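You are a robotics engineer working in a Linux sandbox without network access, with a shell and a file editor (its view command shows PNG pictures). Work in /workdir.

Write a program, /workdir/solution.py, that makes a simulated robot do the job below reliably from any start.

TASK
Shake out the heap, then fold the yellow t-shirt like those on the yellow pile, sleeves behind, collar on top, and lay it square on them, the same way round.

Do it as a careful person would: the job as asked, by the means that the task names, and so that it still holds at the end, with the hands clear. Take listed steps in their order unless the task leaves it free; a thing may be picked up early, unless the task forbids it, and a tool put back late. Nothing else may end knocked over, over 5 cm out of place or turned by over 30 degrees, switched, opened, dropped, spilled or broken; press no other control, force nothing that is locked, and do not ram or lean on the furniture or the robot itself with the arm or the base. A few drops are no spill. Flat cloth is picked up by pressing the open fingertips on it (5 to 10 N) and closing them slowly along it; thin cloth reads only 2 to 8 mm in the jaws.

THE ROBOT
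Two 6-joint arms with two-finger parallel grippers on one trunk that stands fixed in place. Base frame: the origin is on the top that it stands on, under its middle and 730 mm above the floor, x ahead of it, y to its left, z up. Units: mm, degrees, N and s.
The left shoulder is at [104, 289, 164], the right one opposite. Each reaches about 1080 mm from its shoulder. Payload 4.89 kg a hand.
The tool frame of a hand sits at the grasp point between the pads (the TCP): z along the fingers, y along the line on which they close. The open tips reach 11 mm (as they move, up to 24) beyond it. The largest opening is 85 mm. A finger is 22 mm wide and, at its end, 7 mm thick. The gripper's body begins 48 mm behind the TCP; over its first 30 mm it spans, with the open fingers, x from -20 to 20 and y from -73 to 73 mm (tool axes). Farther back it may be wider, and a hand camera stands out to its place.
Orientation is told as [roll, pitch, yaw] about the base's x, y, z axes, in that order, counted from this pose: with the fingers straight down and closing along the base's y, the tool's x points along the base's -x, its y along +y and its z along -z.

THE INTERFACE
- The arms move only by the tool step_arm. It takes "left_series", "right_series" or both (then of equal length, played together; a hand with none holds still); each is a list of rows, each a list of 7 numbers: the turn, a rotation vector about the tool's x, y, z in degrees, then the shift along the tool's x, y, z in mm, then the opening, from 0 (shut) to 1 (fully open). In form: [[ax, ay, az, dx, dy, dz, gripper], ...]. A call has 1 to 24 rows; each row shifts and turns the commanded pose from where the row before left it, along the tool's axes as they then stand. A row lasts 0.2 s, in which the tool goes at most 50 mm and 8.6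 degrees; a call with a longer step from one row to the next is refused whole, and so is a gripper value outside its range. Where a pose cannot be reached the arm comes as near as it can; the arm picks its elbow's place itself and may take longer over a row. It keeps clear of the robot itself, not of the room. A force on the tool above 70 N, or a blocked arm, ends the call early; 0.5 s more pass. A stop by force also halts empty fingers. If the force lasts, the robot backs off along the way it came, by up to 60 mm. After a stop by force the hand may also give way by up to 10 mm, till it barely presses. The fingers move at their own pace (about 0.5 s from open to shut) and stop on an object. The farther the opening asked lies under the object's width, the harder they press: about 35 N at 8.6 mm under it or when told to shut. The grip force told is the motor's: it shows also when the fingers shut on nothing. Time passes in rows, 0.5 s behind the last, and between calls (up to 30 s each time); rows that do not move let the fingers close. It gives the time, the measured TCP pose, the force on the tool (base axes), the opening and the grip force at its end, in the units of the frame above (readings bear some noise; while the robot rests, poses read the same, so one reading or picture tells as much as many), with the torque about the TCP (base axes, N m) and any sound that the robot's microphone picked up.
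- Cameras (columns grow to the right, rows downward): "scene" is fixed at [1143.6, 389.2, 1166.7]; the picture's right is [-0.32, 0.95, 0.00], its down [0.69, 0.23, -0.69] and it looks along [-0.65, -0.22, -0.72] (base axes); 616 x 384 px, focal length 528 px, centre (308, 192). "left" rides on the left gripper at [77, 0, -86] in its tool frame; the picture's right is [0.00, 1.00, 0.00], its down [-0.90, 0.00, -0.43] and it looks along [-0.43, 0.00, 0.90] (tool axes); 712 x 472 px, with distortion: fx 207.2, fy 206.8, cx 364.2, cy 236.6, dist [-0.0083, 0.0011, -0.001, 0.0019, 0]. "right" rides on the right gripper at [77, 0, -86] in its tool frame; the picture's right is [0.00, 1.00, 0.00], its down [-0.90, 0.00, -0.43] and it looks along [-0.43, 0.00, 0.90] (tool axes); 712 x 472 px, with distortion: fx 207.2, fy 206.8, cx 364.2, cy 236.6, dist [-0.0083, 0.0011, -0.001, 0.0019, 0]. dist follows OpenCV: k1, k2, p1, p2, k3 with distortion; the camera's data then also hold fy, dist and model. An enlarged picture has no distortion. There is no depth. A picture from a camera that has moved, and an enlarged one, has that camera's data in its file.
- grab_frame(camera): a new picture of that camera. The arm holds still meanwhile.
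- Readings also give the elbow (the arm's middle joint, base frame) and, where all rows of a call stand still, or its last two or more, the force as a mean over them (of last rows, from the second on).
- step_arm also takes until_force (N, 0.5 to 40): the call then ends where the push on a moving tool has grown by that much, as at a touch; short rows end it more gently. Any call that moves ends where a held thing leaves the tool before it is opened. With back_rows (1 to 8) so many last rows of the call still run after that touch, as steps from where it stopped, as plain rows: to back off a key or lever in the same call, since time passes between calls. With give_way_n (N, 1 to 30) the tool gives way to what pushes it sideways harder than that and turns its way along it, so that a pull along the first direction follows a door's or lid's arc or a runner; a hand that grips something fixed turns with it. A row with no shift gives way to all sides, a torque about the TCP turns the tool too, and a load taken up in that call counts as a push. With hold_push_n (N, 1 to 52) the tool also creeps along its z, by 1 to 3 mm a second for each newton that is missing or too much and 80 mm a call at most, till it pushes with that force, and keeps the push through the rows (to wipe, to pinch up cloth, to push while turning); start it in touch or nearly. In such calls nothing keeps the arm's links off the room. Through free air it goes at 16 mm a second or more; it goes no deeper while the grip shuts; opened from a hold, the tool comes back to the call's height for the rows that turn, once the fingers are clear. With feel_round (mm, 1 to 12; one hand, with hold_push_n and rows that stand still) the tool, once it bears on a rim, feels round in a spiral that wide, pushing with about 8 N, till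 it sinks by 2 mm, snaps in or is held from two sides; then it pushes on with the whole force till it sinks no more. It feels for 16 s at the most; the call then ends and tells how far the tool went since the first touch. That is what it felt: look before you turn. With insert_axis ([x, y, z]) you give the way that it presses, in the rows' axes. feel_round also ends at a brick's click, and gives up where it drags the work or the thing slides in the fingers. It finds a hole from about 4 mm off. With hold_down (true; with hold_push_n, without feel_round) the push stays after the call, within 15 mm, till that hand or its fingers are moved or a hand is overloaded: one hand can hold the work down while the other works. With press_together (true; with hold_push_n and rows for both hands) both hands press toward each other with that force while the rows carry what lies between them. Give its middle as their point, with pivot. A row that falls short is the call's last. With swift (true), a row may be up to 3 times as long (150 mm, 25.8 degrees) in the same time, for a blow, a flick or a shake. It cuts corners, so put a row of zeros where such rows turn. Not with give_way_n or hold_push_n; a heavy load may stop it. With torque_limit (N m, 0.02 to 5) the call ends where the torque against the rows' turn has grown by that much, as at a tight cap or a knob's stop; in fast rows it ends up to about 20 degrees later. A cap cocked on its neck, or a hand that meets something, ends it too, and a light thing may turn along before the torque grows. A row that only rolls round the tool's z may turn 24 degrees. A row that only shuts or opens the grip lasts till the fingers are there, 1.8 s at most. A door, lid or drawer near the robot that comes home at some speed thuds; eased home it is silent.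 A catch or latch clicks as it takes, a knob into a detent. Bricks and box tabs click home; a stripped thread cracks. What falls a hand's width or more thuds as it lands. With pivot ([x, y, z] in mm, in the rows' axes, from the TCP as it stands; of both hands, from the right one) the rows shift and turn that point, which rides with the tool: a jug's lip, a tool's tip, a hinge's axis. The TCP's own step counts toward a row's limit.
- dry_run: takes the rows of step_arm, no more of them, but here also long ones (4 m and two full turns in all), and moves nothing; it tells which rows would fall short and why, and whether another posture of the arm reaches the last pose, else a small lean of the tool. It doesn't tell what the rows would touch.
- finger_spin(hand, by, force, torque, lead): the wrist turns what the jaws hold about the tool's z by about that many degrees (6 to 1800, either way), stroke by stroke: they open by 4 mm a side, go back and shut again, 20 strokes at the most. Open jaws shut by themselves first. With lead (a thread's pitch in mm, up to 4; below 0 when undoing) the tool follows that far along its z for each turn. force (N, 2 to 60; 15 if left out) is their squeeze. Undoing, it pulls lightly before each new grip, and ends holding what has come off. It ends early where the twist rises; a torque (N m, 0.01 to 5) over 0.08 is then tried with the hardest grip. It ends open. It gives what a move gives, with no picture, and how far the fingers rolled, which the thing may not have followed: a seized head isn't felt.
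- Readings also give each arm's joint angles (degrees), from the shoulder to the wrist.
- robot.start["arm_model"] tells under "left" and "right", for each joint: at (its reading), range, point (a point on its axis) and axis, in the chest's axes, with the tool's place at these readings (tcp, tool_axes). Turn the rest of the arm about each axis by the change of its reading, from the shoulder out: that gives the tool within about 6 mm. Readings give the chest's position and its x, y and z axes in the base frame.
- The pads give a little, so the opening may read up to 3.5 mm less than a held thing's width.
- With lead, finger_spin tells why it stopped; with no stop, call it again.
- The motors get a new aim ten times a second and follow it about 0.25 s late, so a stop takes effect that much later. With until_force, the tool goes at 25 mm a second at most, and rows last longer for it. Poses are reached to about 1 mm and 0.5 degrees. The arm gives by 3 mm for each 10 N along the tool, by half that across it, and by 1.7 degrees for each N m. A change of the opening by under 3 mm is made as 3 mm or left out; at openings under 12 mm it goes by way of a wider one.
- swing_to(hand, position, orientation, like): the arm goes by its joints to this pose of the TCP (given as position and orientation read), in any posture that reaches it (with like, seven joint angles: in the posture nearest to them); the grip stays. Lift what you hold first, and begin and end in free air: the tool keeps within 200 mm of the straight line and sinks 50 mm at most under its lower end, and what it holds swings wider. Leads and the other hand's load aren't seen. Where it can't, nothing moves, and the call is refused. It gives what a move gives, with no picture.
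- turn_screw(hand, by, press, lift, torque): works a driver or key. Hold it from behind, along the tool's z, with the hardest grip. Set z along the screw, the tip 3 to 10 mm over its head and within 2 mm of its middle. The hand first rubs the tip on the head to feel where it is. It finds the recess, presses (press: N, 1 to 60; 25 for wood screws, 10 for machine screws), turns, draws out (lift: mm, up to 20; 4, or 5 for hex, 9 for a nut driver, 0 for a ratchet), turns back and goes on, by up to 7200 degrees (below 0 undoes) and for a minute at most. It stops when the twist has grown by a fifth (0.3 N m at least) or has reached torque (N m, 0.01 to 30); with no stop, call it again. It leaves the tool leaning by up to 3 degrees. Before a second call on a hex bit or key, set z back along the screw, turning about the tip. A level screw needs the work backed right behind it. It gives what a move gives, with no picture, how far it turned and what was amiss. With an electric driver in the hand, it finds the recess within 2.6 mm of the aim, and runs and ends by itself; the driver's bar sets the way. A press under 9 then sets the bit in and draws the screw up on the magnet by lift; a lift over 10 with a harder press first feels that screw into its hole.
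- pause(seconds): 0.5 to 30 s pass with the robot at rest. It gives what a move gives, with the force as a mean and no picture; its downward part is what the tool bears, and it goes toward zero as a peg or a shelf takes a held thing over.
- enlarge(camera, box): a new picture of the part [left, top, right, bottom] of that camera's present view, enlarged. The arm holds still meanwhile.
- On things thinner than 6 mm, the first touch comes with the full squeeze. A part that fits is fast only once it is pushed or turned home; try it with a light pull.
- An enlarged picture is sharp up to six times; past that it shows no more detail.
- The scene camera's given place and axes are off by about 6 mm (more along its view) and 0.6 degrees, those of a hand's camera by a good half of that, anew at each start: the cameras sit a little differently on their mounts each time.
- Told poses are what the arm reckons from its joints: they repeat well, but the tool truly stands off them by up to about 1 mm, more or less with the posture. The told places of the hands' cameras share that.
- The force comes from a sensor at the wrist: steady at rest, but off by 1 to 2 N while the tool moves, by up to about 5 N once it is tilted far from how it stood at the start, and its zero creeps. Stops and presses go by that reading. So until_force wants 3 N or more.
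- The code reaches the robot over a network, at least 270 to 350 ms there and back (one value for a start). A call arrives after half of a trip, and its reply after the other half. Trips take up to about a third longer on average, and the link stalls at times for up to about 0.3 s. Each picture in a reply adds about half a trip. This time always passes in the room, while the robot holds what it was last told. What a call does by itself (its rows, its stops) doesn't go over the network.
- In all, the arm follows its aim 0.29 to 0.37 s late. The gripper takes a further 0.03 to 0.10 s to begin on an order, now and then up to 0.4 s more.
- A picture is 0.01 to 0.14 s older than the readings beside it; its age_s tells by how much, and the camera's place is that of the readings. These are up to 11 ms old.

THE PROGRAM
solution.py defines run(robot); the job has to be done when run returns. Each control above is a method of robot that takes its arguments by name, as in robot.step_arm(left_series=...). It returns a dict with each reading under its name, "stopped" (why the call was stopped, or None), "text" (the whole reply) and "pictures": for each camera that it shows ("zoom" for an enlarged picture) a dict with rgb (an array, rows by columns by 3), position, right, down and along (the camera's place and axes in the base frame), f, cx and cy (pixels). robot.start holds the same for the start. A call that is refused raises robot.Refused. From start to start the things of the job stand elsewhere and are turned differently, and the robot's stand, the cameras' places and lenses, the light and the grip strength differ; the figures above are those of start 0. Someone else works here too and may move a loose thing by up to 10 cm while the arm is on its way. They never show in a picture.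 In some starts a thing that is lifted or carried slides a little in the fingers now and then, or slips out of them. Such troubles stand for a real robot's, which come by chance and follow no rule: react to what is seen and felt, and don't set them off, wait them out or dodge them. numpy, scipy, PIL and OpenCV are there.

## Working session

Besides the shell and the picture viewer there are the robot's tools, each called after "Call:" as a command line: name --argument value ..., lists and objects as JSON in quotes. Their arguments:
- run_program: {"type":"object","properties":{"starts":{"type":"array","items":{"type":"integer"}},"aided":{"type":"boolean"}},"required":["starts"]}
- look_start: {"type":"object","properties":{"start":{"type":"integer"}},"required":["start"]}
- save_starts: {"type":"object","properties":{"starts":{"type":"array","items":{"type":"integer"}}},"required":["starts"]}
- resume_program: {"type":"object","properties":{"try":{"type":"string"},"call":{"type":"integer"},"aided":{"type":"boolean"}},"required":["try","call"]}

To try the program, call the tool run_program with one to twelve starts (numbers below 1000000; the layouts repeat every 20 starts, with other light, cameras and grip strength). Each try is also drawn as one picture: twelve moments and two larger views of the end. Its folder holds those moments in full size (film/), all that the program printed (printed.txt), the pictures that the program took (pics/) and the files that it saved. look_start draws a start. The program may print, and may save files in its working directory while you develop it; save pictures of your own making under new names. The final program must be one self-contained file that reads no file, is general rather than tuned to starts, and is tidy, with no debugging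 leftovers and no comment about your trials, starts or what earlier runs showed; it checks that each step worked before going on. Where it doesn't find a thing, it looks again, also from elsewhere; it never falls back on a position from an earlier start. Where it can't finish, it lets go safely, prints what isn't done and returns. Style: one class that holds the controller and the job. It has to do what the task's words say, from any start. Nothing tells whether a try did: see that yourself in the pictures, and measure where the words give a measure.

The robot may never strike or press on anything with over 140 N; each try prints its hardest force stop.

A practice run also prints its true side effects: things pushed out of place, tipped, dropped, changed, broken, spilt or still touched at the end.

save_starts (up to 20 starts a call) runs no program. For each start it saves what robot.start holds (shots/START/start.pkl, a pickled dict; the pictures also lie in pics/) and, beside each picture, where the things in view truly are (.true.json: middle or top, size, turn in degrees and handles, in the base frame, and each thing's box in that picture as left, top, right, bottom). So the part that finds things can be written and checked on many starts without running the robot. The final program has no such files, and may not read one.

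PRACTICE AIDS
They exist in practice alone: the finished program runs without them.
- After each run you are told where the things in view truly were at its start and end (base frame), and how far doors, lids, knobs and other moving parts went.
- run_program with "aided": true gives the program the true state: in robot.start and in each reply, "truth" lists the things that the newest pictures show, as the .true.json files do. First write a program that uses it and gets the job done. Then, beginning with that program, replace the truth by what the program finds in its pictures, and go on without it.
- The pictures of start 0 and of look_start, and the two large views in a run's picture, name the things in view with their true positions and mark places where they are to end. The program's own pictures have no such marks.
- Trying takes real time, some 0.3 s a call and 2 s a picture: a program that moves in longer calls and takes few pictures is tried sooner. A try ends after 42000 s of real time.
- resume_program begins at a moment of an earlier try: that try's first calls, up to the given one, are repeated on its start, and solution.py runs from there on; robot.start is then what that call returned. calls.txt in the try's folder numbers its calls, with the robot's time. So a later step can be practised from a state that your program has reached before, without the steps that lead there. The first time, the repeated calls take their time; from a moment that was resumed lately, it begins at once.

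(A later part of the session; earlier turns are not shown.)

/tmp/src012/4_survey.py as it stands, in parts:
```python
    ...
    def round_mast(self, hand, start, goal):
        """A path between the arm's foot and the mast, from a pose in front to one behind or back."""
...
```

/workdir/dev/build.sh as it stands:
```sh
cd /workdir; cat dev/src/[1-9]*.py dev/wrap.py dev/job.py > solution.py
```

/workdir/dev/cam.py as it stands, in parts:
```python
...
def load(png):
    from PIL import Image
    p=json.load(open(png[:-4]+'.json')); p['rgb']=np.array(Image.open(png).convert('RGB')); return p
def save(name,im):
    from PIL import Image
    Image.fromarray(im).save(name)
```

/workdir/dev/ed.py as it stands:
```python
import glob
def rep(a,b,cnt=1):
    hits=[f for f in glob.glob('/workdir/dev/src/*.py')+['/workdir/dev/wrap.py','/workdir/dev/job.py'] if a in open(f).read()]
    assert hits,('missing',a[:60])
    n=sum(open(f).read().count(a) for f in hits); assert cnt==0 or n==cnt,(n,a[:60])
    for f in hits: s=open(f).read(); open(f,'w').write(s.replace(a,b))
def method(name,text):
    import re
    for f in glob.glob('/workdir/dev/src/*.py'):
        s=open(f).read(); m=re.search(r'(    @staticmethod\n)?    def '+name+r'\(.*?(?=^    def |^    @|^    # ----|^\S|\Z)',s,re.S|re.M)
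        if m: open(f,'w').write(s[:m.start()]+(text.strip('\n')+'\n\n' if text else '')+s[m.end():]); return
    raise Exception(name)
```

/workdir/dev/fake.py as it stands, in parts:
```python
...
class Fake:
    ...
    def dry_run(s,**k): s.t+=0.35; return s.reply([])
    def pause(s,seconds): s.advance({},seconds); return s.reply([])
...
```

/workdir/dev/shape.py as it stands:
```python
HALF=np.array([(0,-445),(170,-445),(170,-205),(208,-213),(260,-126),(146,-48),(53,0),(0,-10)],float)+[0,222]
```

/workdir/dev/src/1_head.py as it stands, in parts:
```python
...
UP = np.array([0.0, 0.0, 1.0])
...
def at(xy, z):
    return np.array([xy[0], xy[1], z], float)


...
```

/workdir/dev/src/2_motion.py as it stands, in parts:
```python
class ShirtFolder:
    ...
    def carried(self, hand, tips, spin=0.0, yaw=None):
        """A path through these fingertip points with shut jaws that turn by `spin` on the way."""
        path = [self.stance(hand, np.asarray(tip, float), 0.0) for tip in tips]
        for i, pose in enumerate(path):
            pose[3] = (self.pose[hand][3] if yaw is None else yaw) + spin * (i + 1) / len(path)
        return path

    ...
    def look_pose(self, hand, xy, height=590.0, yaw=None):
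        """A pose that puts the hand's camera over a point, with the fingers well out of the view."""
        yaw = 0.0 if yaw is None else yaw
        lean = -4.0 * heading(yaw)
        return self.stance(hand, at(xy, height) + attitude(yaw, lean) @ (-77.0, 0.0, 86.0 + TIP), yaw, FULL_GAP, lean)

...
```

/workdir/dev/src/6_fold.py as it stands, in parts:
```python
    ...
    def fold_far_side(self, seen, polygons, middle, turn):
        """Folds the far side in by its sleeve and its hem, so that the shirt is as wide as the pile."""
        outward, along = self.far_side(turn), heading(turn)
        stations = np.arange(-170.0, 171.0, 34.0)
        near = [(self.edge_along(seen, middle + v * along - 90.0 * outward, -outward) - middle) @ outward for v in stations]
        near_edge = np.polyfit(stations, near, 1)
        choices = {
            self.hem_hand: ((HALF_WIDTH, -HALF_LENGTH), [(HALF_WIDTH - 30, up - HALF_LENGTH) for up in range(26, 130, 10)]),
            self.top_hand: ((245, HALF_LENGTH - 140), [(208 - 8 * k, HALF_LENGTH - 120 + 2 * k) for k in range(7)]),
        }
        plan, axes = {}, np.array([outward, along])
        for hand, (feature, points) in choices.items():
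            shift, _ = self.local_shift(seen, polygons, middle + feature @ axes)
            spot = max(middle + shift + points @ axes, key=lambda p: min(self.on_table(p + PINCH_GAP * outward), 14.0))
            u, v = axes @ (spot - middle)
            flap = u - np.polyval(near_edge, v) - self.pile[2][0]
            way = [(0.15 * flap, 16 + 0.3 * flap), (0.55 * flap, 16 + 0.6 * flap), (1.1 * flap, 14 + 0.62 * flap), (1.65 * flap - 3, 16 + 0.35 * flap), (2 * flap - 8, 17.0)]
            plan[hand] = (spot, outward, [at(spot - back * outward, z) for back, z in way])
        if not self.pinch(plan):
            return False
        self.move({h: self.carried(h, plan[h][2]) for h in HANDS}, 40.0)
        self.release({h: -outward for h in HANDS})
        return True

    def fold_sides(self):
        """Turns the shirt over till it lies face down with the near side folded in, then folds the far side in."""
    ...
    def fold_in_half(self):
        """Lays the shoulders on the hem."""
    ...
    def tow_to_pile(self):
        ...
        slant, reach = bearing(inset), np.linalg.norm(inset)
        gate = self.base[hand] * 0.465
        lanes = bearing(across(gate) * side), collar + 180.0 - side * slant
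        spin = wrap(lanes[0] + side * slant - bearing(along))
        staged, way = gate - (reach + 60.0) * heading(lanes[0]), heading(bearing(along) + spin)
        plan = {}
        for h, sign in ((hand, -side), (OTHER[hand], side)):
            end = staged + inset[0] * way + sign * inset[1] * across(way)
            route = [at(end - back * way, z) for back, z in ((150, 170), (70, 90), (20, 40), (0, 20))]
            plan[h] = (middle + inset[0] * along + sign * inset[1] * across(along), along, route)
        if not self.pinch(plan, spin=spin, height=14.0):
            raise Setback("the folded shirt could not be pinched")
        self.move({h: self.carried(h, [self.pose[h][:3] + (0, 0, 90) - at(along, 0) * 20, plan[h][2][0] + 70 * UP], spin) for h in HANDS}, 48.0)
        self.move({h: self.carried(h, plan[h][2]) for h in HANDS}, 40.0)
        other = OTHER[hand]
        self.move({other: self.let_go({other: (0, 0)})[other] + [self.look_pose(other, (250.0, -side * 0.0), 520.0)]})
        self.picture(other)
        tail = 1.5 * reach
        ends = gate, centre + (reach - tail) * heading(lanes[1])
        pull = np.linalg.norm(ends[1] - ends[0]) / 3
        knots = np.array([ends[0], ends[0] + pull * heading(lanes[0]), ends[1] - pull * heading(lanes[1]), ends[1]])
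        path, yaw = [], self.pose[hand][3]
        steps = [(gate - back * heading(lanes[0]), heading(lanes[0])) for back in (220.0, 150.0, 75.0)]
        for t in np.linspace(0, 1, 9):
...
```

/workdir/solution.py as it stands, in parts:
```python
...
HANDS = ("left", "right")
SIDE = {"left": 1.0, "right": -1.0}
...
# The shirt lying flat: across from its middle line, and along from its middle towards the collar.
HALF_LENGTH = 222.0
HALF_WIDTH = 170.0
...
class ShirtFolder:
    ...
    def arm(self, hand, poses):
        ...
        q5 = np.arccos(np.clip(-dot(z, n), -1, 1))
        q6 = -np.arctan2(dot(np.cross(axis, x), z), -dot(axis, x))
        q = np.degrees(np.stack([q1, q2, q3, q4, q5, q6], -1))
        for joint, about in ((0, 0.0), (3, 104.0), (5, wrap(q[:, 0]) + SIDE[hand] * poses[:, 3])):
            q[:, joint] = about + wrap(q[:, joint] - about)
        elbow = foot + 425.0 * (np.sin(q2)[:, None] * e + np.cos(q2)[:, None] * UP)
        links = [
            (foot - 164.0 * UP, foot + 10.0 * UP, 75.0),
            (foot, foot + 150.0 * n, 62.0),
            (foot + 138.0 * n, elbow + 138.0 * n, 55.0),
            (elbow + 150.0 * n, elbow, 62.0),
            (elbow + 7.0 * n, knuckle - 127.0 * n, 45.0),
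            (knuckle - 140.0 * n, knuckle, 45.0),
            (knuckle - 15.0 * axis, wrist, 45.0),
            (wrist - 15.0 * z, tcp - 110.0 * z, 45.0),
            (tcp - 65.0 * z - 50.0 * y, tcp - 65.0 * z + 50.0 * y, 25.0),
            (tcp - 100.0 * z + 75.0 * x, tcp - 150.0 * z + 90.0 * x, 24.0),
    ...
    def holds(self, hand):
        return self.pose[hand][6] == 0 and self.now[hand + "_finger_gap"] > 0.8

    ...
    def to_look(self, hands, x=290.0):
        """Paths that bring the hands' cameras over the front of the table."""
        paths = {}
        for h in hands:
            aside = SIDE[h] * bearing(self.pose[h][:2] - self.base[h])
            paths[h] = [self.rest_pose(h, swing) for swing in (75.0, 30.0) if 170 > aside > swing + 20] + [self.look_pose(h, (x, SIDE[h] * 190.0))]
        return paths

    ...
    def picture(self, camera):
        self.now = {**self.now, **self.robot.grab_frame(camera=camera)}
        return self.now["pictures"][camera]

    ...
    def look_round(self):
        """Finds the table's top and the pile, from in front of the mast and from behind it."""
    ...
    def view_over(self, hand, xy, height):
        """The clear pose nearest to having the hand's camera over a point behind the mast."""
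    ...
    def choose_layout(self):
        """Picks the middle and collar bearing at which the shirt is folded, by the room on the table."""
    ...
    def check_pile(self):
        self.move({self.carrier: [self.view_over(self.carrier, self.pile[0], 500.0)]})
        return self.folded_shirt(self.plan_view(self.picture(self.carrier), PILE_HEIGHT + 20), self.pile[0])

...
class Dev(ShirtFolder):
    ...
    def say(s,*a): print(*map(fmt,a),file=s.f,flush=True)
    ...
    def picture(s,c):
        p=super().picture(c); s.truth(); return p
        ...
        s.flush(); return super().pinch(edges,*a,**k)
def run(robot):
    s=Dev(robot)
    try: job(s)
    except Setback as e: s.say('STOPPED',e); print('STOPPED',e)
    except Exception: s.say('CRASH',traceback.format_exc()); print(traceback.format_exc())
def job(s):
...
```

View /workdir/pics/a.png

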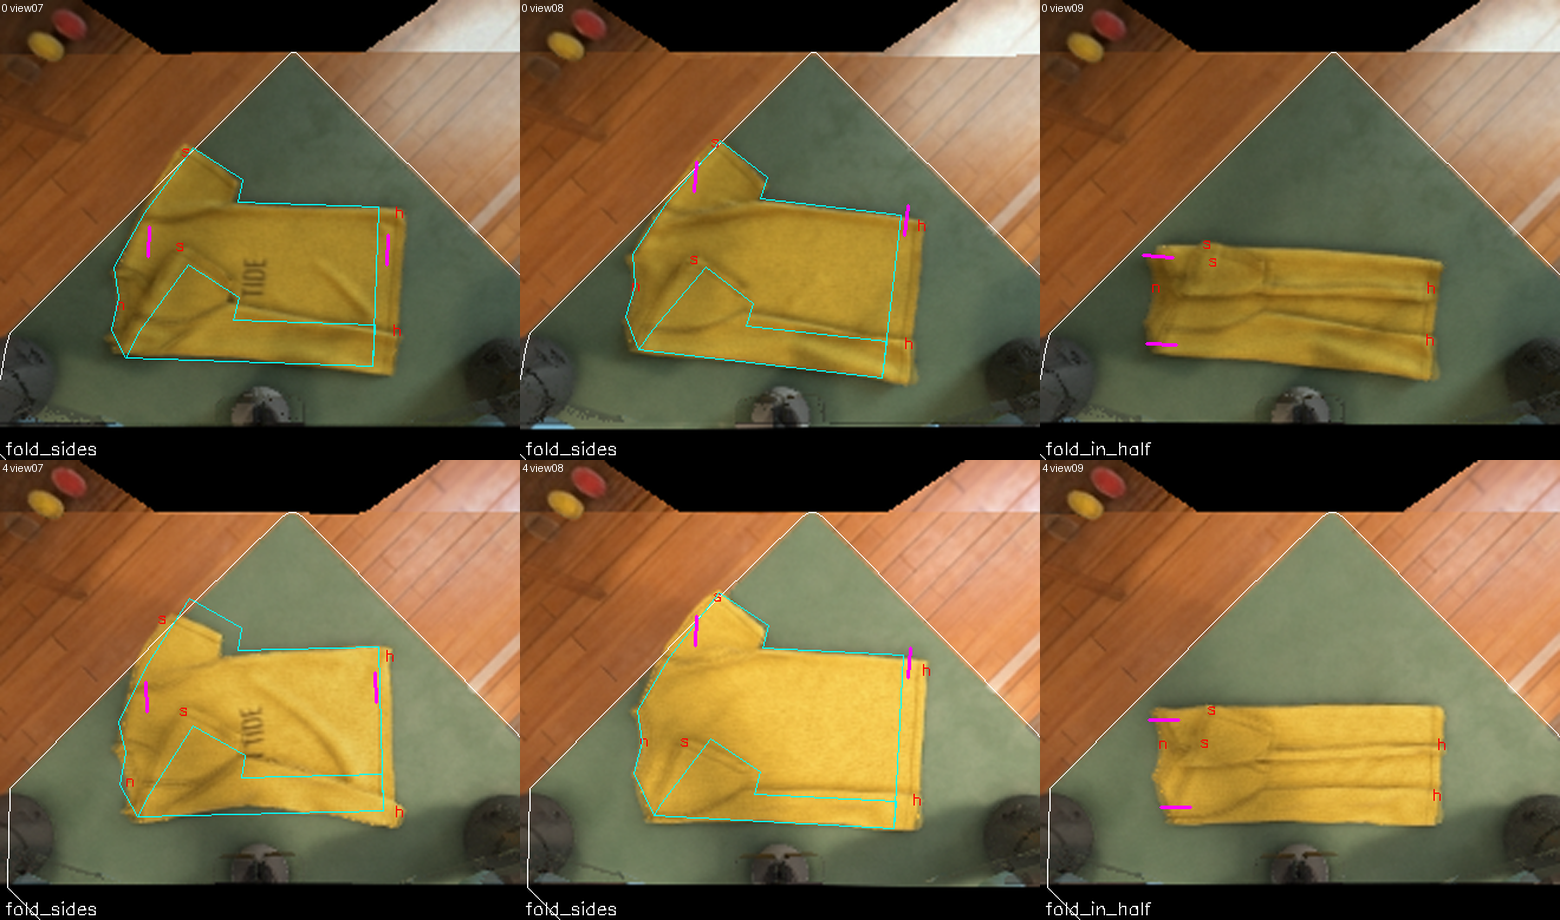

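```bash
cd /workdir; tail -3 runs/013_start{1,2,4}/calls.txt; grep -h -i "dry\|row" runs/008_start2/printed.txt runs/008_start2/log.txt 2>/dev/null| cut -c1-400 | head -8; python3 - <<'EOF'
import pickle
for n in range(20):
    s=pickle.load(open(f'/workdir/shots/{n}/start.pkl','rb')); print(n,[s['arm_model'][h]['point'][0][:2] for h in('left','right')],end='; ')
EOF
cd dev; cat > /tmp/e7.py <<'EOF'
import sys; sys.path.insert(0,'/workdir/dev')
from ed import *
rep("HALF_LENGTH = 222.0","HALF_LENGTH = 240.0")
rep("(foot, foot + 150.0 * n, 62.0),","(foot, foot + 155.0 * n, 72.0),")
rep('''def run(robot):
    s=Dev(robot)''','''def run(robot):
    if 'arm_model' not in robot.start:
        robot.start['arm_model']={h:{'point':[[60.,SIDE[h]*420.,0]]} for h in HANDS}
    if 'left_position' not in robot.start or 'right_position' not in robot.start: robot.start.update(robot.pause(seconds=0.5))
    s=Dev(robot)''')
EOF
python3 /tmp/e7.py; cat > job.py <<'EOF'
def job(s):
    t=s.now['t']; s.say('keys',list(s.now))
    s.look_round(); s.say('pile',s.pile,s.carrier,'edges',s.table.sum(1).max(),(s.table[:,0]-s.table[:,1]).max())
    s.choose_layout(); s.say('layout',s.middle,s.turn); s.move(s.to_look(HANDS))
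    rows=[[0,0,0,0,-150,100,1]]*4
    s.say('dry',{k+' '+k:v for k,v in s.robot.dry_run(left_series=rows,right_series=[[0,0,0,0,0,0,1]]*4).items() if k not in s.now or k in('text','stopped')})
    tow=s.table.sum(1).max()>650
    if not tow:
        mv=s.move
        def move(paths,pace=140.0,steer=True):
            mv(paths,pace,steer)
            if s.holds('right'): s.picture('right'); s.picture('scene')
        s.move=move
    (s.tow_to_pile if tow else s.carry_to_pile)(); s.say('result',s.check_pile())
    s.move({s.carrier:[s.view_over(s.carrier,s.pile[0],330.)]}); s.picture(s.carrier)
EOF
sh build.sh; python3 -c "import ast;ast.parse(open('/workdir/solution.py').read())"
```

```text
[42|24.9] close 1 row  l[450,480,330] F[0.1,0.5,-0.1] g85.2/0.0 r[250,-230,60] F[0.4,0.2,0.3] g0.0/24.9
[46|27.9] touch 85 11.1 SHORT STOP stopped in row 1 (right hand): the force on the tool changed by as muc l[450,480,330] F[0.2,0.5,-0.1] g85.2/0.0 r[250,-230,11] F[-0.9,0.7,2.3] g85.7/0.4
[51|31.0] touch 60 19.0 SHORT STOP stopped in row 1 (right hand): the force on the tool changed by as muc l[450,480,330] F[-0.1,0.1,-0.1] g85.2/0.1 r[250,-230,19] F[-0.1,-0.1,2.4] g60.4/0.0
[55|33.9] touch 40 22.6 SHORT STOP stopped in row 1 (right hand): the force on the tool changed by as muc l[450,480,330] F[-0.1,0.2,-0.1] g85.2/0.1 r[250,-229,23] F[0.0,0.3,0.9] g40.5/0.0
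[59|37.0] touch 20 24.2 SHORT STOP stopped in row 1 (right hand): the force on the tool changed by as muc l[450,480,330] F[-0.2,0.2,0.4] g85.2/0.0 r[250,-230,24] F[0.1,0.2,1.3] g20.1/0.0
[64|40.0] touch 0 24.0 SHORT STOP stopped in row 1 (right hand): the force on the tool changed by as muc l[450,480,330] F[0.1,0.1,0.1] g85.2/0.0 r[250,-230,24] F[0.4,0.0,0.7] g0.0/23.5
[85|49.8] close SHORT STOP stopped in row 6 (right hand): the force on the tool passed its limit  l[450,480,330] F[-0.2,0.2,0.1] g85.2/0.1 r[250,-230,24] F[0.9,0.6,5.3] g0.3/0.0
[94|54.8] close SHORT STOP stopped in row 6 (right hand): the force on the tool passed its limit  l[450,480,330] F[0.6,0.3,-0.2] g85.2/0.0 r[250,-230,24] F[-0.6,0.1,0.1] g0.0/24.6
0 [[60.0, 420.0], [60.0, -420.0]]; 1 [[60.0, 420.0], [60.0, -420.0]]; 2 [[60.0, 420.0], [60.0, -420.0]]; 3 [[60.0, 420.0], [60.0, -420.0]]; 4 [[60.0, 420.0], [60.0, -420.0]]; 5 [[60.0, 420.0], [60.0, -420.0]]; 6 [[60.0, 420.0], [60.0, -420.0]]; 7 [[60.0, 420.0], [60.0, -420.0]]; 8 [[60.0, 420.0], [60.0, -420.0]]; 9 [[60.0, 420.0], [60.0, -420.0]]; 10 [[60.0, 420.0], [60.0, -420.0]]; 11 [[60.0, 420.0], [60.0, -420.0]]; 12 [[60.0, 420.0], [60.0, -420.0]]; 13 [[60.0, 420.0], [60.0, -420.0]]; 14 [[60.0, 420.0], [60.0, -420.0]]; 15 [[60.0, 420.0], [60.0, -420.0]]; 16 [[60.0, 420.0], [60.0, -420.0]]; 17 [[60.0, 420.0], [60.0, -420.0]]; 18 [[60.0, 420.0], [60.0, -420.0]]; 19 [[60.0, 420.0], [60.0, -420.0]]; tail: option used in invalid context -- 3
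```

Call:
resume_program --try "013_start4" --call 79 --aided true

```text
start 4: the program ran to its end; ended at 226 s after 31 calls; force stops 0; side effects: none; picture: runs/014_start4/film.png
truly, at the start (base frame, mm): yellow band t-shirt middle [248.0, 34.0, 35.0], its own corners (two of the hem, then the upper outer ends) [[197.0, -28.0, 2.0], [227.0, 44.0, 1.0], [337.0, -12.0, 1.0], [153.0, 28.0, 3.0]], the middle of its top edge [345.0, 77.0, 2.0], 17% lying open
truly, at the end (base frame, mm): yellow band t-shirt middle [-441.0, -307.0, 69.0], its own corners (two of the hem, then the upper outer ends) [[-333.0, -380.0, 57.0], [-387.0, -378.0, 52.0], [-380.0, -378.0, 74.0], [-358.0, -264.0, 56.0]], the middle of its top edge [-393.0, -395.0, 87.0], 22% lying open; folded yellow band t-shirt middle [-454.0, -293.0, 40.0], turned -134.0 degrees; folded yellow band t-shirt middle [-462.0, -293.0, 19.0], turned -136.0 degrees; shirt board middle [-460.0, -297.0, 5.0], turned -135.0 degrees
```

```bash
cd /workdir; ls runs | tail -2; d=runs/$(ls runs | tail -1); cat $d/log.txt | cut -c1-900
```

```text
013_start6
014_start4
    truth [[215,-240,10],[129,-228,7],[212,-170,18],[300,-64,20],[206,-222,18]] open 0.27 top 44
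keys (stopped,text,t,left_position,left_orientation,left_contact_force,left_moment,left_finger_gap,left_finger_force,left_joint angles,left_elbow,right_position,right_orientation,right_contact_force,right_moment,right_finger_gap,right_finger_force,right_joint angles,right_elbow,left joints allow a turn about the tool's z of,right joints allow a turn about the tool's z of,chest position,chest axes,truth,pictures,arm_model)
[2|176.9] look_round   l[510,230,485,0,-4,0] F1 g85.0/0 r[511,-230,485,0,-4,0] F0 g85.0/0
[15|182.2] look_round   l[-144,211,484,-85,0,4] F1 g85.0/0 r[-143,-212,486,85,0,-4] F0 g85.0/0
[23|185.1] measure_pile   r[-484,-239,386,120,2,-4] F1 g85.0/0
[28|188.1] look_round   r[-143,-212,486,85,0,-4] F1 g85.0/0
[36|192.3] look_round   l[509,229,485,0,-4,0] F1 g85.0/0 r[509,-229,486,0,-4,0] F1 g85.0/0
pile ([-455,-295],-46,[202,228]) right edges 568 676
layout [180,0] 90
[41|194.5] job   l[358,189,475,0,-4,0] F1 g85.0/0 r[361,-190,475,0,-4,0] F1 g85.0/0
dry {s:None t:left hand would fall short: row 2, 3, 4 (row 2: the arm would meet the other arm; short by 45.0 mm and 0.0 degrees; another posture of the arm reaches the last pose) l:row 2, 3, 4 (row 2: the arm would meet the other arm; short by 45.0 mm and 0.0 degrees; another posture of the arm reaches the last pose)}
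    view 1 carry_to_pile
    box [188,-120] 90 [204,230]
[49|198.4] make_room   l[430,420,331,-10,0,0] F1 g85.0/0
[84|201.9] carry_to_pile   r[188,-11,14,0,0,0] F1 g50.3/0
[146|204.7] carry_to_pile PINCH  r[189,-35,6,0,0,0] F6 g6.2/25
[207|207.2] carry_to_pile   r[188,-133,315,0,-2,-4] F1 g5.9/24
    truth [[213,-152,78],[175,-83,63],[196,-172,129],[260,-97,184],[196,-192,116]] open 0.1 top 332
    truth [[211,-156,78],[179,-87,63],[194,-174,129],[262,-101,182],[193,-194,117]] open 0.1 top 332
[313|212.9] carry_to_pile   r[-340,-411,326,44,0,-1] F1 g5.5/22
    truth [[-310,-413,87],[-387,-383,72],[-318,-435,130],[-307,-344,191],[-307,-460,128]] open 0.1 top 344
    truth [[-314,-408,87],[-387,-382,72],[-319,-432,129],[-309,-341,191],[-307,-457,127]] open 0.1 top 344
[441|218.1] carry_to_pile   r[-513,-235,68,44,0,0] F1 g5.5/22
    truth [[-333,-380,58],[-387,-378,52],[-381,-378,75],[-358,-265,57],[-394,-395,86]] open 0.22 top 99
[506|221.3] carry_to_pile   r[-548,-199,143,44,0,0] F0 g49.9/0
[519|223.1] check_pile   r[-490,-233,385,120,1,-4] F1 g84.6/0
    truth [[-333,-380,57],[-387,-378,52],[-380,-378,74],[-358,-264,56],[-393,-395,87]] open 0.22 top 99
result ([-448,-305],-46,[197,244])
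[523|224.9] job   r[-490,-235,216,120,2,-4] F0 g84.6/0
```

```bash
cd /workdir; ls runs/014_start4/pics/*.png | tail -12 | tr '\n' ' '; python3 - <<'EOF'
from PIL import Image
import glob
f=sorted(glob.glob('/workdir/runs/014_start4/pics/*.png')); sc=[x for x in f if 'scene' in x]; r=[x for x in f if 'right' in x]
im=Image.new('RGB',(1500,1000))
im.paste(Image.open('/workdir/runs/014_start4/view01.png').crop((100,130,380,370)).resize((500,430)),(0,0))
im.paste(Image.open(sc[-3]).crop((150,0,500,300)).resize((500,430)),(500,0))
im.paste(Image.open(r[-2]).crop((230,20,500,252)).resize((500,430),Image.LANCZOS),(1000,0))
im.paste(Image.open(r[-1]).crop((130,0,600,330)).resize((812,570),Image.LANCZOS),(0,430))
im.paste(Image.open('/workdir/runs/014_start4/film.png').crop((640,600,1280,1000)),(820,450))
im.save('/workdir/pics/a.png')
EOF
```

```text
runs/014_start4/pics/111_right.png runs/014_start4/pics/113_right.png runs/014_start4/pics/119_left.png runs/014_start4/pics/120_right.png runs/014_start4/pics/126_right.png runs/014_start4/pics/127_scene.png runs/014_start4/pics/129_right.png runs/014_start4/pics/130_scene.png runs/014_start4/pics/132_right.png runs/014_start4/pics/133_scene.png runs/014_start4/pics/136_right.png runs/014_start4/pics/138_right.png 
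```

View /workdir/pics/a.png

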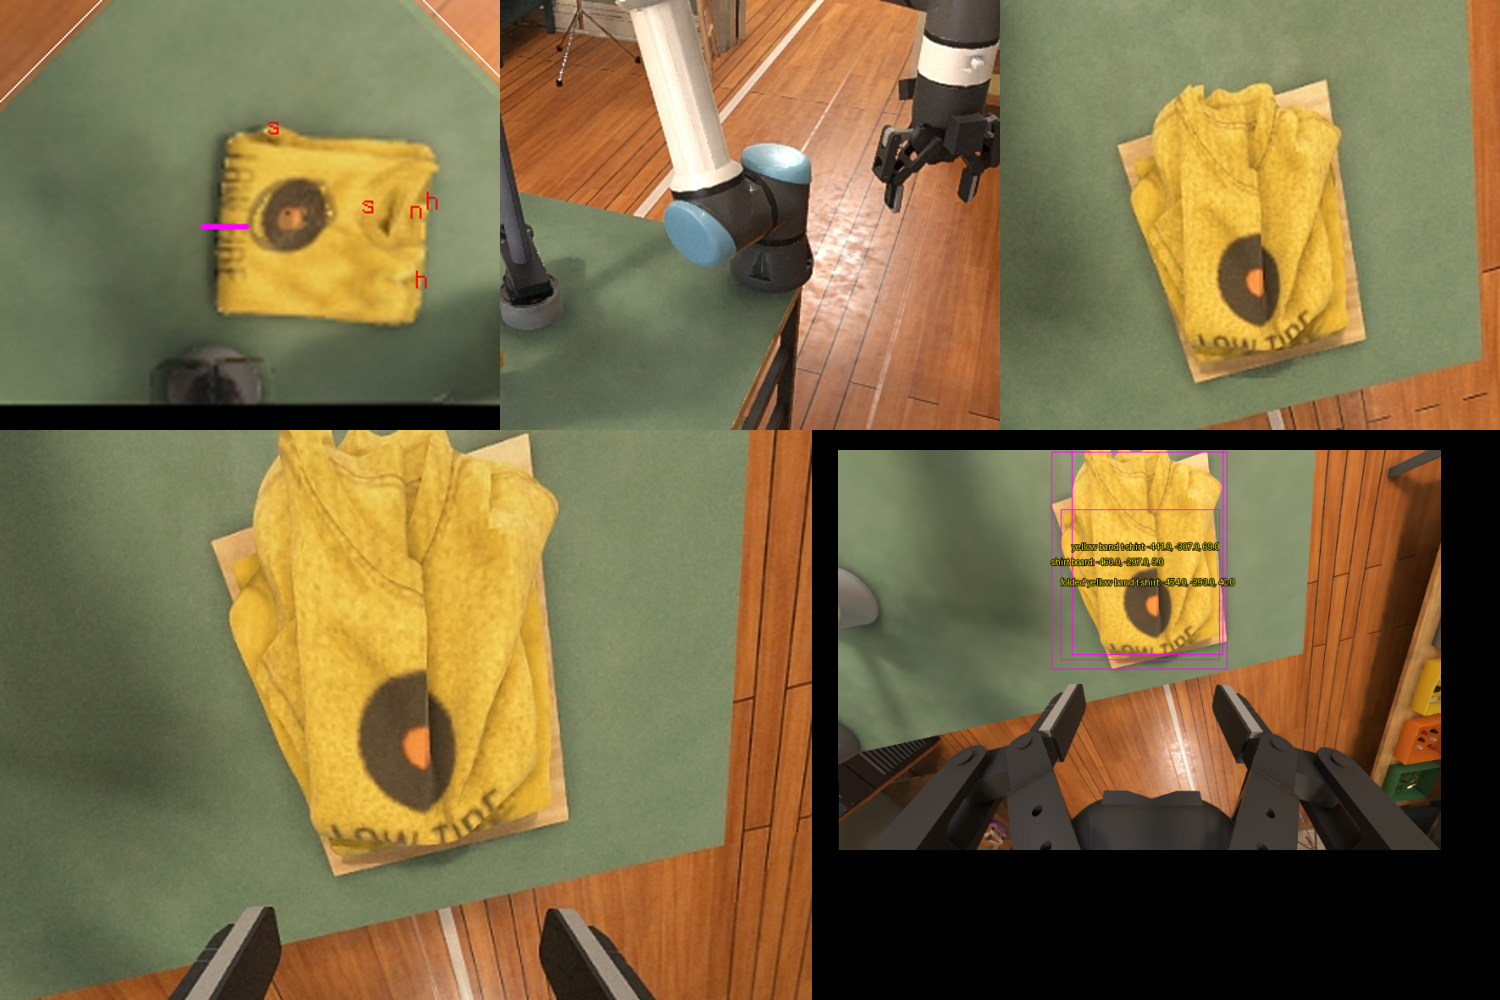

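```bash
cd /workdir/dev; cat > job.py <<'EOF'
def job(s):
    s.table=np.array([(622,-54),(-283,-959),(-849,-393),(56,512.)]); s.pile=(np.array([-455.,-295]),-46.,np.array([202.,228])); s.carrier='right'
    s.choose_layout(); s.say('layout',s.middle,s.turn)
    rows=[[0,0,0,0,-150,100,1]]*4
    s.say('dry',str({k:v for k,v in s.robot.dry_run(left_series=rows,right_series=[[0,0,0,0,0,0,1]]*4).items()}))
    s.say('dry',str({k:v for k,v in s.robot.dry_run(left_series=[[0,0,0,0,10,0,1]]*4,right_series=[[0,0,0,0,0,0,1]]*4).items()}))
    mv=s.move
    def move(paths,pace=140.0,steer=True):
        if list(paths)==['right'] and len(paths['right'])>10:
            p=paths['right']
            mv({'right':p[:4]},pace); s.picture('left'); mv({'left':s.round_mast('left',s.pose['left'],s.look_pose('left',(-260,60),520.,-85.))})
            mv({'right':p[4:8]},pace); s.picture('left'); mv({'right':p[8:]},pace); s.picture('left')
        else: mv(paths,pace,steer)
    s.move=move
    s.tow_to_pile(); s.say('result',s.check_pile())
    s.move({s.carrier:[s.view_over(s.carrier,s.pile[0],330.)]}); s.picture(s.carrier)
EOF
sh build.sh; FLAT=up python3 fake.py 4 | cut -c1-600
```

```text
STOPPED the cloth lies too near the table's edge
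4 sim 2s real 1s box [ 65. 413.] [593. 917.] ["STOPPED the cloth lies too near the table's edge"]
```

Call:
resume_program --try "013_start4" --call 79 --aided true

```text
start 4: the program ran to its end; ended at 202 s after 13 calls; force stops 0; side effects: wj tee is still touched; picture: runs/015_start4/film.png
truly, at the start (base frame, mm): yellow band t-shirt middle [248.0, 34.0, 35.0], its own corners (two of the hem, then the upper outer ends) [[197.0, -28.0, 2.0], [227.0, 44.0, 1.0], [337.0, -12.0, 1.0], [153.0, 28.0, 3.0]], the middle of its top edge [345.0, 77.0, 2.0], 17% lying open
truly, at the end (base frame, mm): yellow band t-shirt middle [-28.0, -188.0, 19.0], its own corners (two of the hem, then the upper outer ends) [[70.0, -192.0, 9.0], [8.0, -287.0, 9.0], [27.0, -241.0, 5.0], [47.0, -99.0, 19.0]], the middle of its top edge [76.0, -233.0, 2.0], 25% lying open; folded yellow band t-shirt middle [-454.0, -293.0, 40.0], turned -134.0 degrees; folded yellow band t-shirt middle [-462.0, -293.0, 19.0], turned -136.0 degrees; shirt board middle [-460.0, -297.0, 5.0], turned -135.0 degrees
STOPPED a hand did not arrive
```

```bash
cd /workdir; d=runs/$(ls runs | tail -1); cat $d/log.txt | cut -c1-500; ls $d/pics/*.png | tail -12 | tr '\n' ' '
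```

```text
    truth [[215,-240,10],[129,-228,7],[212,-170,18],[300,-64,20],[206,-222,18]] open 0.27 top 44
layout [180,0] 90
dry {'stopped': None, 'text': 'left hand would fall short: row 2, 3, 4 (row 2: the arm would meet the other arm; short by 44.0 mm and 0.0 degrees; another posture of the arm reaches the last pose)', 'left hand would fall short': 'row 2, 3, 4 (row 2: the arm would meet the other arm; short by 44.0 mm and 0.0 degrees; another posture of the arm reaches the last pose)', 'truth': [{'name': 'yellow band t-shirt', 'centre': [192.0, -117.0, 13.0], 'corners': [[278.0, -243.0, 4.0], [285.0, -20.0, 11.0],
dry {'stopped': None, 'text': 'every row is in reach', 'every row is in reach': '', 'truth': [{'name': 'yellow band t-shirt', 'centre': [192.0, -117.0, 13.0], 'corners': [[278.0, -243.0, 4.0], [285.0, -20.0, 11.0], [94.0, -8.0, 5.0], [81.0, -226.0, 2.0]], 'top_z': 44.0, 'own_corners': [[215.0, -240.0, 10.0], [129.0, -228.0, 7.0], [212.0, -170.0, 18.0], [300.0, -64.0, 20.0]], 'lies_open': 0.27, 'neck': [206.0, -222.0, 18.0]}], 'pictures': {}}
    view 1 tow_to_pile
    box [188,-120] 90 [204,230]
[33|181.0] tow_to_pile   r[107,-13,14,0,-24,0] F2 g50.3/0 l[269,-12,14,0,-36,0] F1 g50.3/0
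[140|184.3] tow_to_pile PINCH  r[106,-37,11,0,-24,0] F8 g6.2/15 l[266,-36,12,0,-36,0] F9 g9.0/6
[285|188.8] tow_to_pile   l[303,-147,237,54,-19,-26] F1 g4.3/30 r[208,-276,237,54,-12,-8] F1 g4.3/35
[372|191.6] tow_to_pile   l[181,-58,18,54,-19,-26] F3 g4.3/30 r[86,-189,18,54,6,-10] F1 g4.3/35
[474|195.0] tow_to_pile   l[319,-1,403,0,-4,0] F1 g85.0/0
    truth [[290,-179,7],[219,-267,7],[243,-221,4],[285,-88,12],[296,-221,2]] open 0.24 top 51
[562|198.1] tow_to_pile   r[-145,-221,23,54,8,-8] F2 g3.9/35
    truth [[70,-192,9],[8,-287,9],[27,-241,5],[47,-99,19],[76,-233,2]] open 0.25 top 51
[660|201.6] tow_to_pile  SHORT None l[-96,73,404,-64,6,-1] F1 g85.0/0
STOPPED a hand did not arrive
runs/015_start4/pics/108_left.png runs/015_start4/pics/109_right.png runs/015_start4/pics/117_left.png runs/015_start4/pics/119_left.png 
```

```bash
cd /workdir; python3 - <<'EOF'
from PIL import Image
d='/workdir/runs/015_start4/'
im=Image.new('RGB',(1500,900))
im.paste(Image.open(d+'pics/117_left.png').crop((250,60,620,330)).resize((740,540),Image.LANCZOS),(0,0))
im.paste(Image.open(d+'pics/119_left.png').crop((300,100,670,370)).resize((740,540),Image.LANCZOS),(750,0))
im.paste(Image.open(d+'film.png').crop((640,600,1280,1000)).resize((576,360)),(900,540))
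im.paste(Image.open(d+'film.png').crop((0,200,1280,600)).resize((896,280)),(0,560))
im.save('/workdir/pics/a.png')
EOF
```

```text
(no output)
```

View /workdir/pics/a.png

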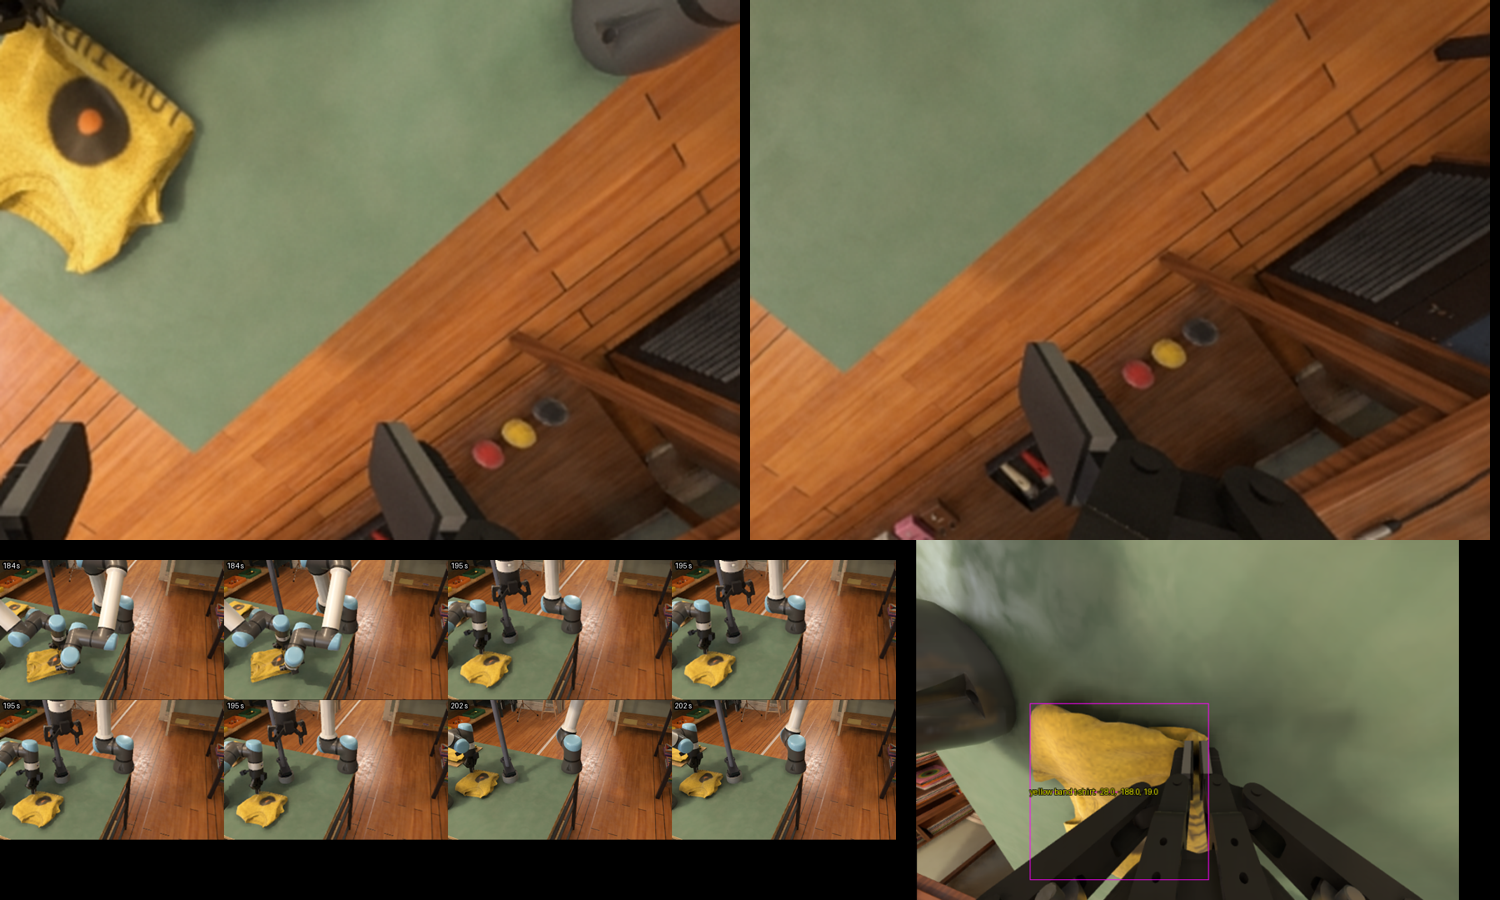

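```bash
cd /workdir/dev; cat > /tmp/e8.py <<'EOF'
import sys; sys.path.insert(0,'/workdir/dev')
from ed import *
rep("((150, 170), (70, 90), (20, 40), (0, 20))","((270, 238), (215, 178), (110, 105), (35, 50), (0, 22))")
rep("[self.pose[h][:3] + (0, 0, 90) - at(along, 0) * 20, plan[h][2][0] + 70 * UP]","[self.pose[h][:3] + at(-along * back, up) for back, up in ((10, 80), (60, 200))] + plan[h][2][:1]")
rep("""        self.move({h: self.carried(h, plan[h][2]) for h in HANDS}, 40.0)
        other =""","""        self.move({h: self.carried(h, plan[h][2][1:]) for h in HANDS}, 48.0)
        other =""")
rep("[self.look_pose(other, (250.0, -side * 0.0), 520.0)]","[self.look_pose(other, (300.0, side * 60.0), 520.0)]")
EOF
python3 /tmp/e8.py; cat > job.py <<'EOF'
def job(s):
    s.table=np.array([(622,-54),(-283,-959),(-849,-393),(56,512.)]); s.pile=(np.array([-455.,-295]),-46.,np.array([202.,228])); s.carrier='right'
    s.choose_layout(); s.say('layout',s.middle,s.turn)
    import os
    if os.environ.get('FLAT'): s.move(s.to_look(HANDS)); s.fold_sides(); s.fold_in_half()
    mv=s.move
    def move(paths,pace=140.0,steer=True):
        if list(paths)==['right'] and len(paths['right'])>10:
            p=paths['right']
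            mv({'right':p[:8]},pace); s.picture('scene'); s.picture('right'); mv({'right':p[8:]},pace); s.picture('right')
        else: mv(paths,pace,steer)
    s.move=move
    s.tow_to_pile(); s.say('result',s.check_pile())
    s.move({s.carrier:[s.view_over(s.carrier,s.pile[0],330.)]}); s.picture(s.carrier)
EOF
sh build.sh; FLAT=up python3 fake.py 4 | cut -c1-1200; tail -14 /tmp/fake/4/log.txt | cut -c1-150
```

```text
4 sim 79s real 10s box [-108.  -88.] [130. 214.] ['path tow_to_pile (6,both arms,{l:[190,-70,110,49,3,-45,50] r:[87,-187,22,49,-3,-23,0]}) 0.1s']
[7|58.2] tow_to_pile   l[393,-248,238,49,-9,-48] F0 g4.0/0 r[290,-365,238,49,-22,-5] F0 g4.0/0
[7|61.3] tow_to_pile   l[190,-70,22,49,3,-45] F0 g4.0/0 r[87,-187,22,49,-3,-23] F0 g4.0/0
   path tow_to_pile (6,both arms,{l:[190,-70,110,49,3,-45,50] r:[87,-187,22,49,-3,-23,0]}) 0.1s
[8|64.6] tow_to_pile   l[369,-60,405,0,-4,0] F0 g85.0/0
    truth [[213,-287,2],[374,-134,2],[235,-249,2],[260,-147,2],[257,-253,2]] open 0 top 39
[8|69.0] tow_to_pile   r[-335,-291,72,57,0,0] F0 g4.0/0
    truth [[-211,-277,2],[-59,-238,2],[-258,-185,2],[-57,-103,2],[-179,-358,2]] open 0 top 86
[9|72.4] tow_to_pile   r[-557,-301,72,44,0,0] F0 g4.0/0
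    truth [[-402,-328,52],[-342,-283,52],[-426,-211,52],[-253,-182,2],[-390,-382,78]] open 0 top 99
[9|74.9] tow_to_pile   r[-607,-304,147,44,0,0] F0 g50.0/0
[9|76.6] check_pile   r[-490,-235,385,120,2,-3] F0 g85.0/0
    truth [[-406,-328,52],[-344,-285,52],[-432,-211,52],[-265,-180,2],[-395,-381,81]] open 0 top 98
result None
[10|78.4] job   r[-490,-235,215,120,2,-3] F0 g85.0/0
```

Call:
resume_program --try "013_start4" --call 79 --aided true

```text
start 4: the program ran to its end; ended at 211 s after 18 calls; force stops 0; side effects: none; picture: runs/016_start4/film.png
truly, at the start (base frame, mm): yellow band t-shirt middle [248.0, 34.0, 35.0], its own corners (two of the hem, then the upper outer ends) [[197.0, -28.0, 2.0], [227.0, 44.0, 1.0], [337.0, -12.0, 1.0], [153.0, 28.0, 3.0]], the middle of its top edge [345.0, 77.0, 2.0], 17% lying open
truly, at the end (base frame, mm): yellow band t-shirt middle [-434.0, -277.0, 60.0], its own corners (two of the hem, then the upper outer ends) [[-304.0, -319.0, 57.0], [-375.0, -378.0, 56.0], [-398.0, -318.0, 59.0], [-342.0, -206.0, 28.0]], the middle of its top edge [-344.0, -337.0, 62.0], 29% lying open; folded yellow band t-shirt middle [-455.0, -293.0, 40.0], turned -134.0 degrees; folded yellow band t-shirt middle [-462.0, -293.0, 19.0], turned -136.0 degrees; shirt board middle [-460.0, -297.0, 5.0], turned -135.0 degrees
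```

```bash
cd /workdir; d=runs/$(ls runs | tail -1); cat $d/log.txt | cut -c1-200; cat > dev/last.py <<'EOF'
import sys,glob
from PIL import Image,ImageDraw
# last.py dir n [cols]: the last n pictures of a try
d=sys.argv[1]; f=sorted(glob.glob(d+'/pics/*.png'))[-int(sys.argv[2]):]; c=int(sys.argv[3]) if len(sys.argv)>3 else 3; w=1560//c; h=w*400//560
im=Image.new('RGB',(w*c,h*-(-len(f)//c)))
for i,x in enumerate(f):
    a=Image.open(x).convert('RGB'); a=a.crop((0,0,420,300) if 'scene' in x else (84,0,644,400)).resize((w,h),Image.LANCZOS); ImageDraw.Draw(a).text((2,2),x.split('/')[-1]); im.paste(a,(i%c*w,i//c*h))
im.save('/workdir/pics/a.png')
EOF
python3 dev/last.py $d 6
```

```text
    truth [[215,-240,10],[129,-228,7],[212,-170,18],[300,-64,20],[206,-222,18]] open 0.27 top 44
layout [180,0] 90
    view 1 tow_to_pile
    box [188,-120] 90 [204,230]
[19|180.3] tow_to_pile   r[107,-13,14,0,-24,0] F1 g50.3/0 l[269,-12,13,0,-36,0] F2 g50.3/0
[72|183.7] tow_to_pile PINCH  r[105,-37,11,0,-24,0] F9 g6.2/20 l[266,-36,12,0,-36,0] F8 g8.6/6
[160|188.9] tow_to_pile   l[400,-217,234,54,0,-30] F0 g4.3/32 r[307,-347,236,54,-17,-5] F1 g5.1/35
[218|192.6] tow_to_pile   l[181,-58,19,54,4,-22] F1 g4.3/32 r[87,-188,20,54,6,-11] F1 g5.1/35
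[273|195.6] tow_to_pile   l[370,-62,402,0,-4,0] F1 g85.0/0
    truth [[293,-185,3],[261,-269,3],[257,-213,12],[313,-94,8],[310,-223,9]] open 0.27 top 41
[378|200.3] tow_to_pile   r[-349,-312,73,65,0,-1] F1 g4.7/34
    truth [[-168,-243,3],[-164,-332,4],[-195,-280,10],[-187,-151,8],[-139,-272,10]] open 0.24 top 95
[498|204.0] tow_to_pile   r[-571,-292,73,44,0,0] F1 g4.7/35
    truth [[-304,-319,57],[-375,-378,56],[-398,-319,60],[-342,-206,27],[-344,-337,62]] open 0.28 top 97
[554|206.7] tow_to_pile   r[-620,-290,148,44,0,0] F1 g50.3/0
[559|208.5] check_pile   r[-488,-234,386,120,1,-4] F0 g85.0/0
result ([-440,-288],-40,[223,234])
[566|210.4] job   r[-489,-235,216,120,2,-4] F1 g85.0/0
```

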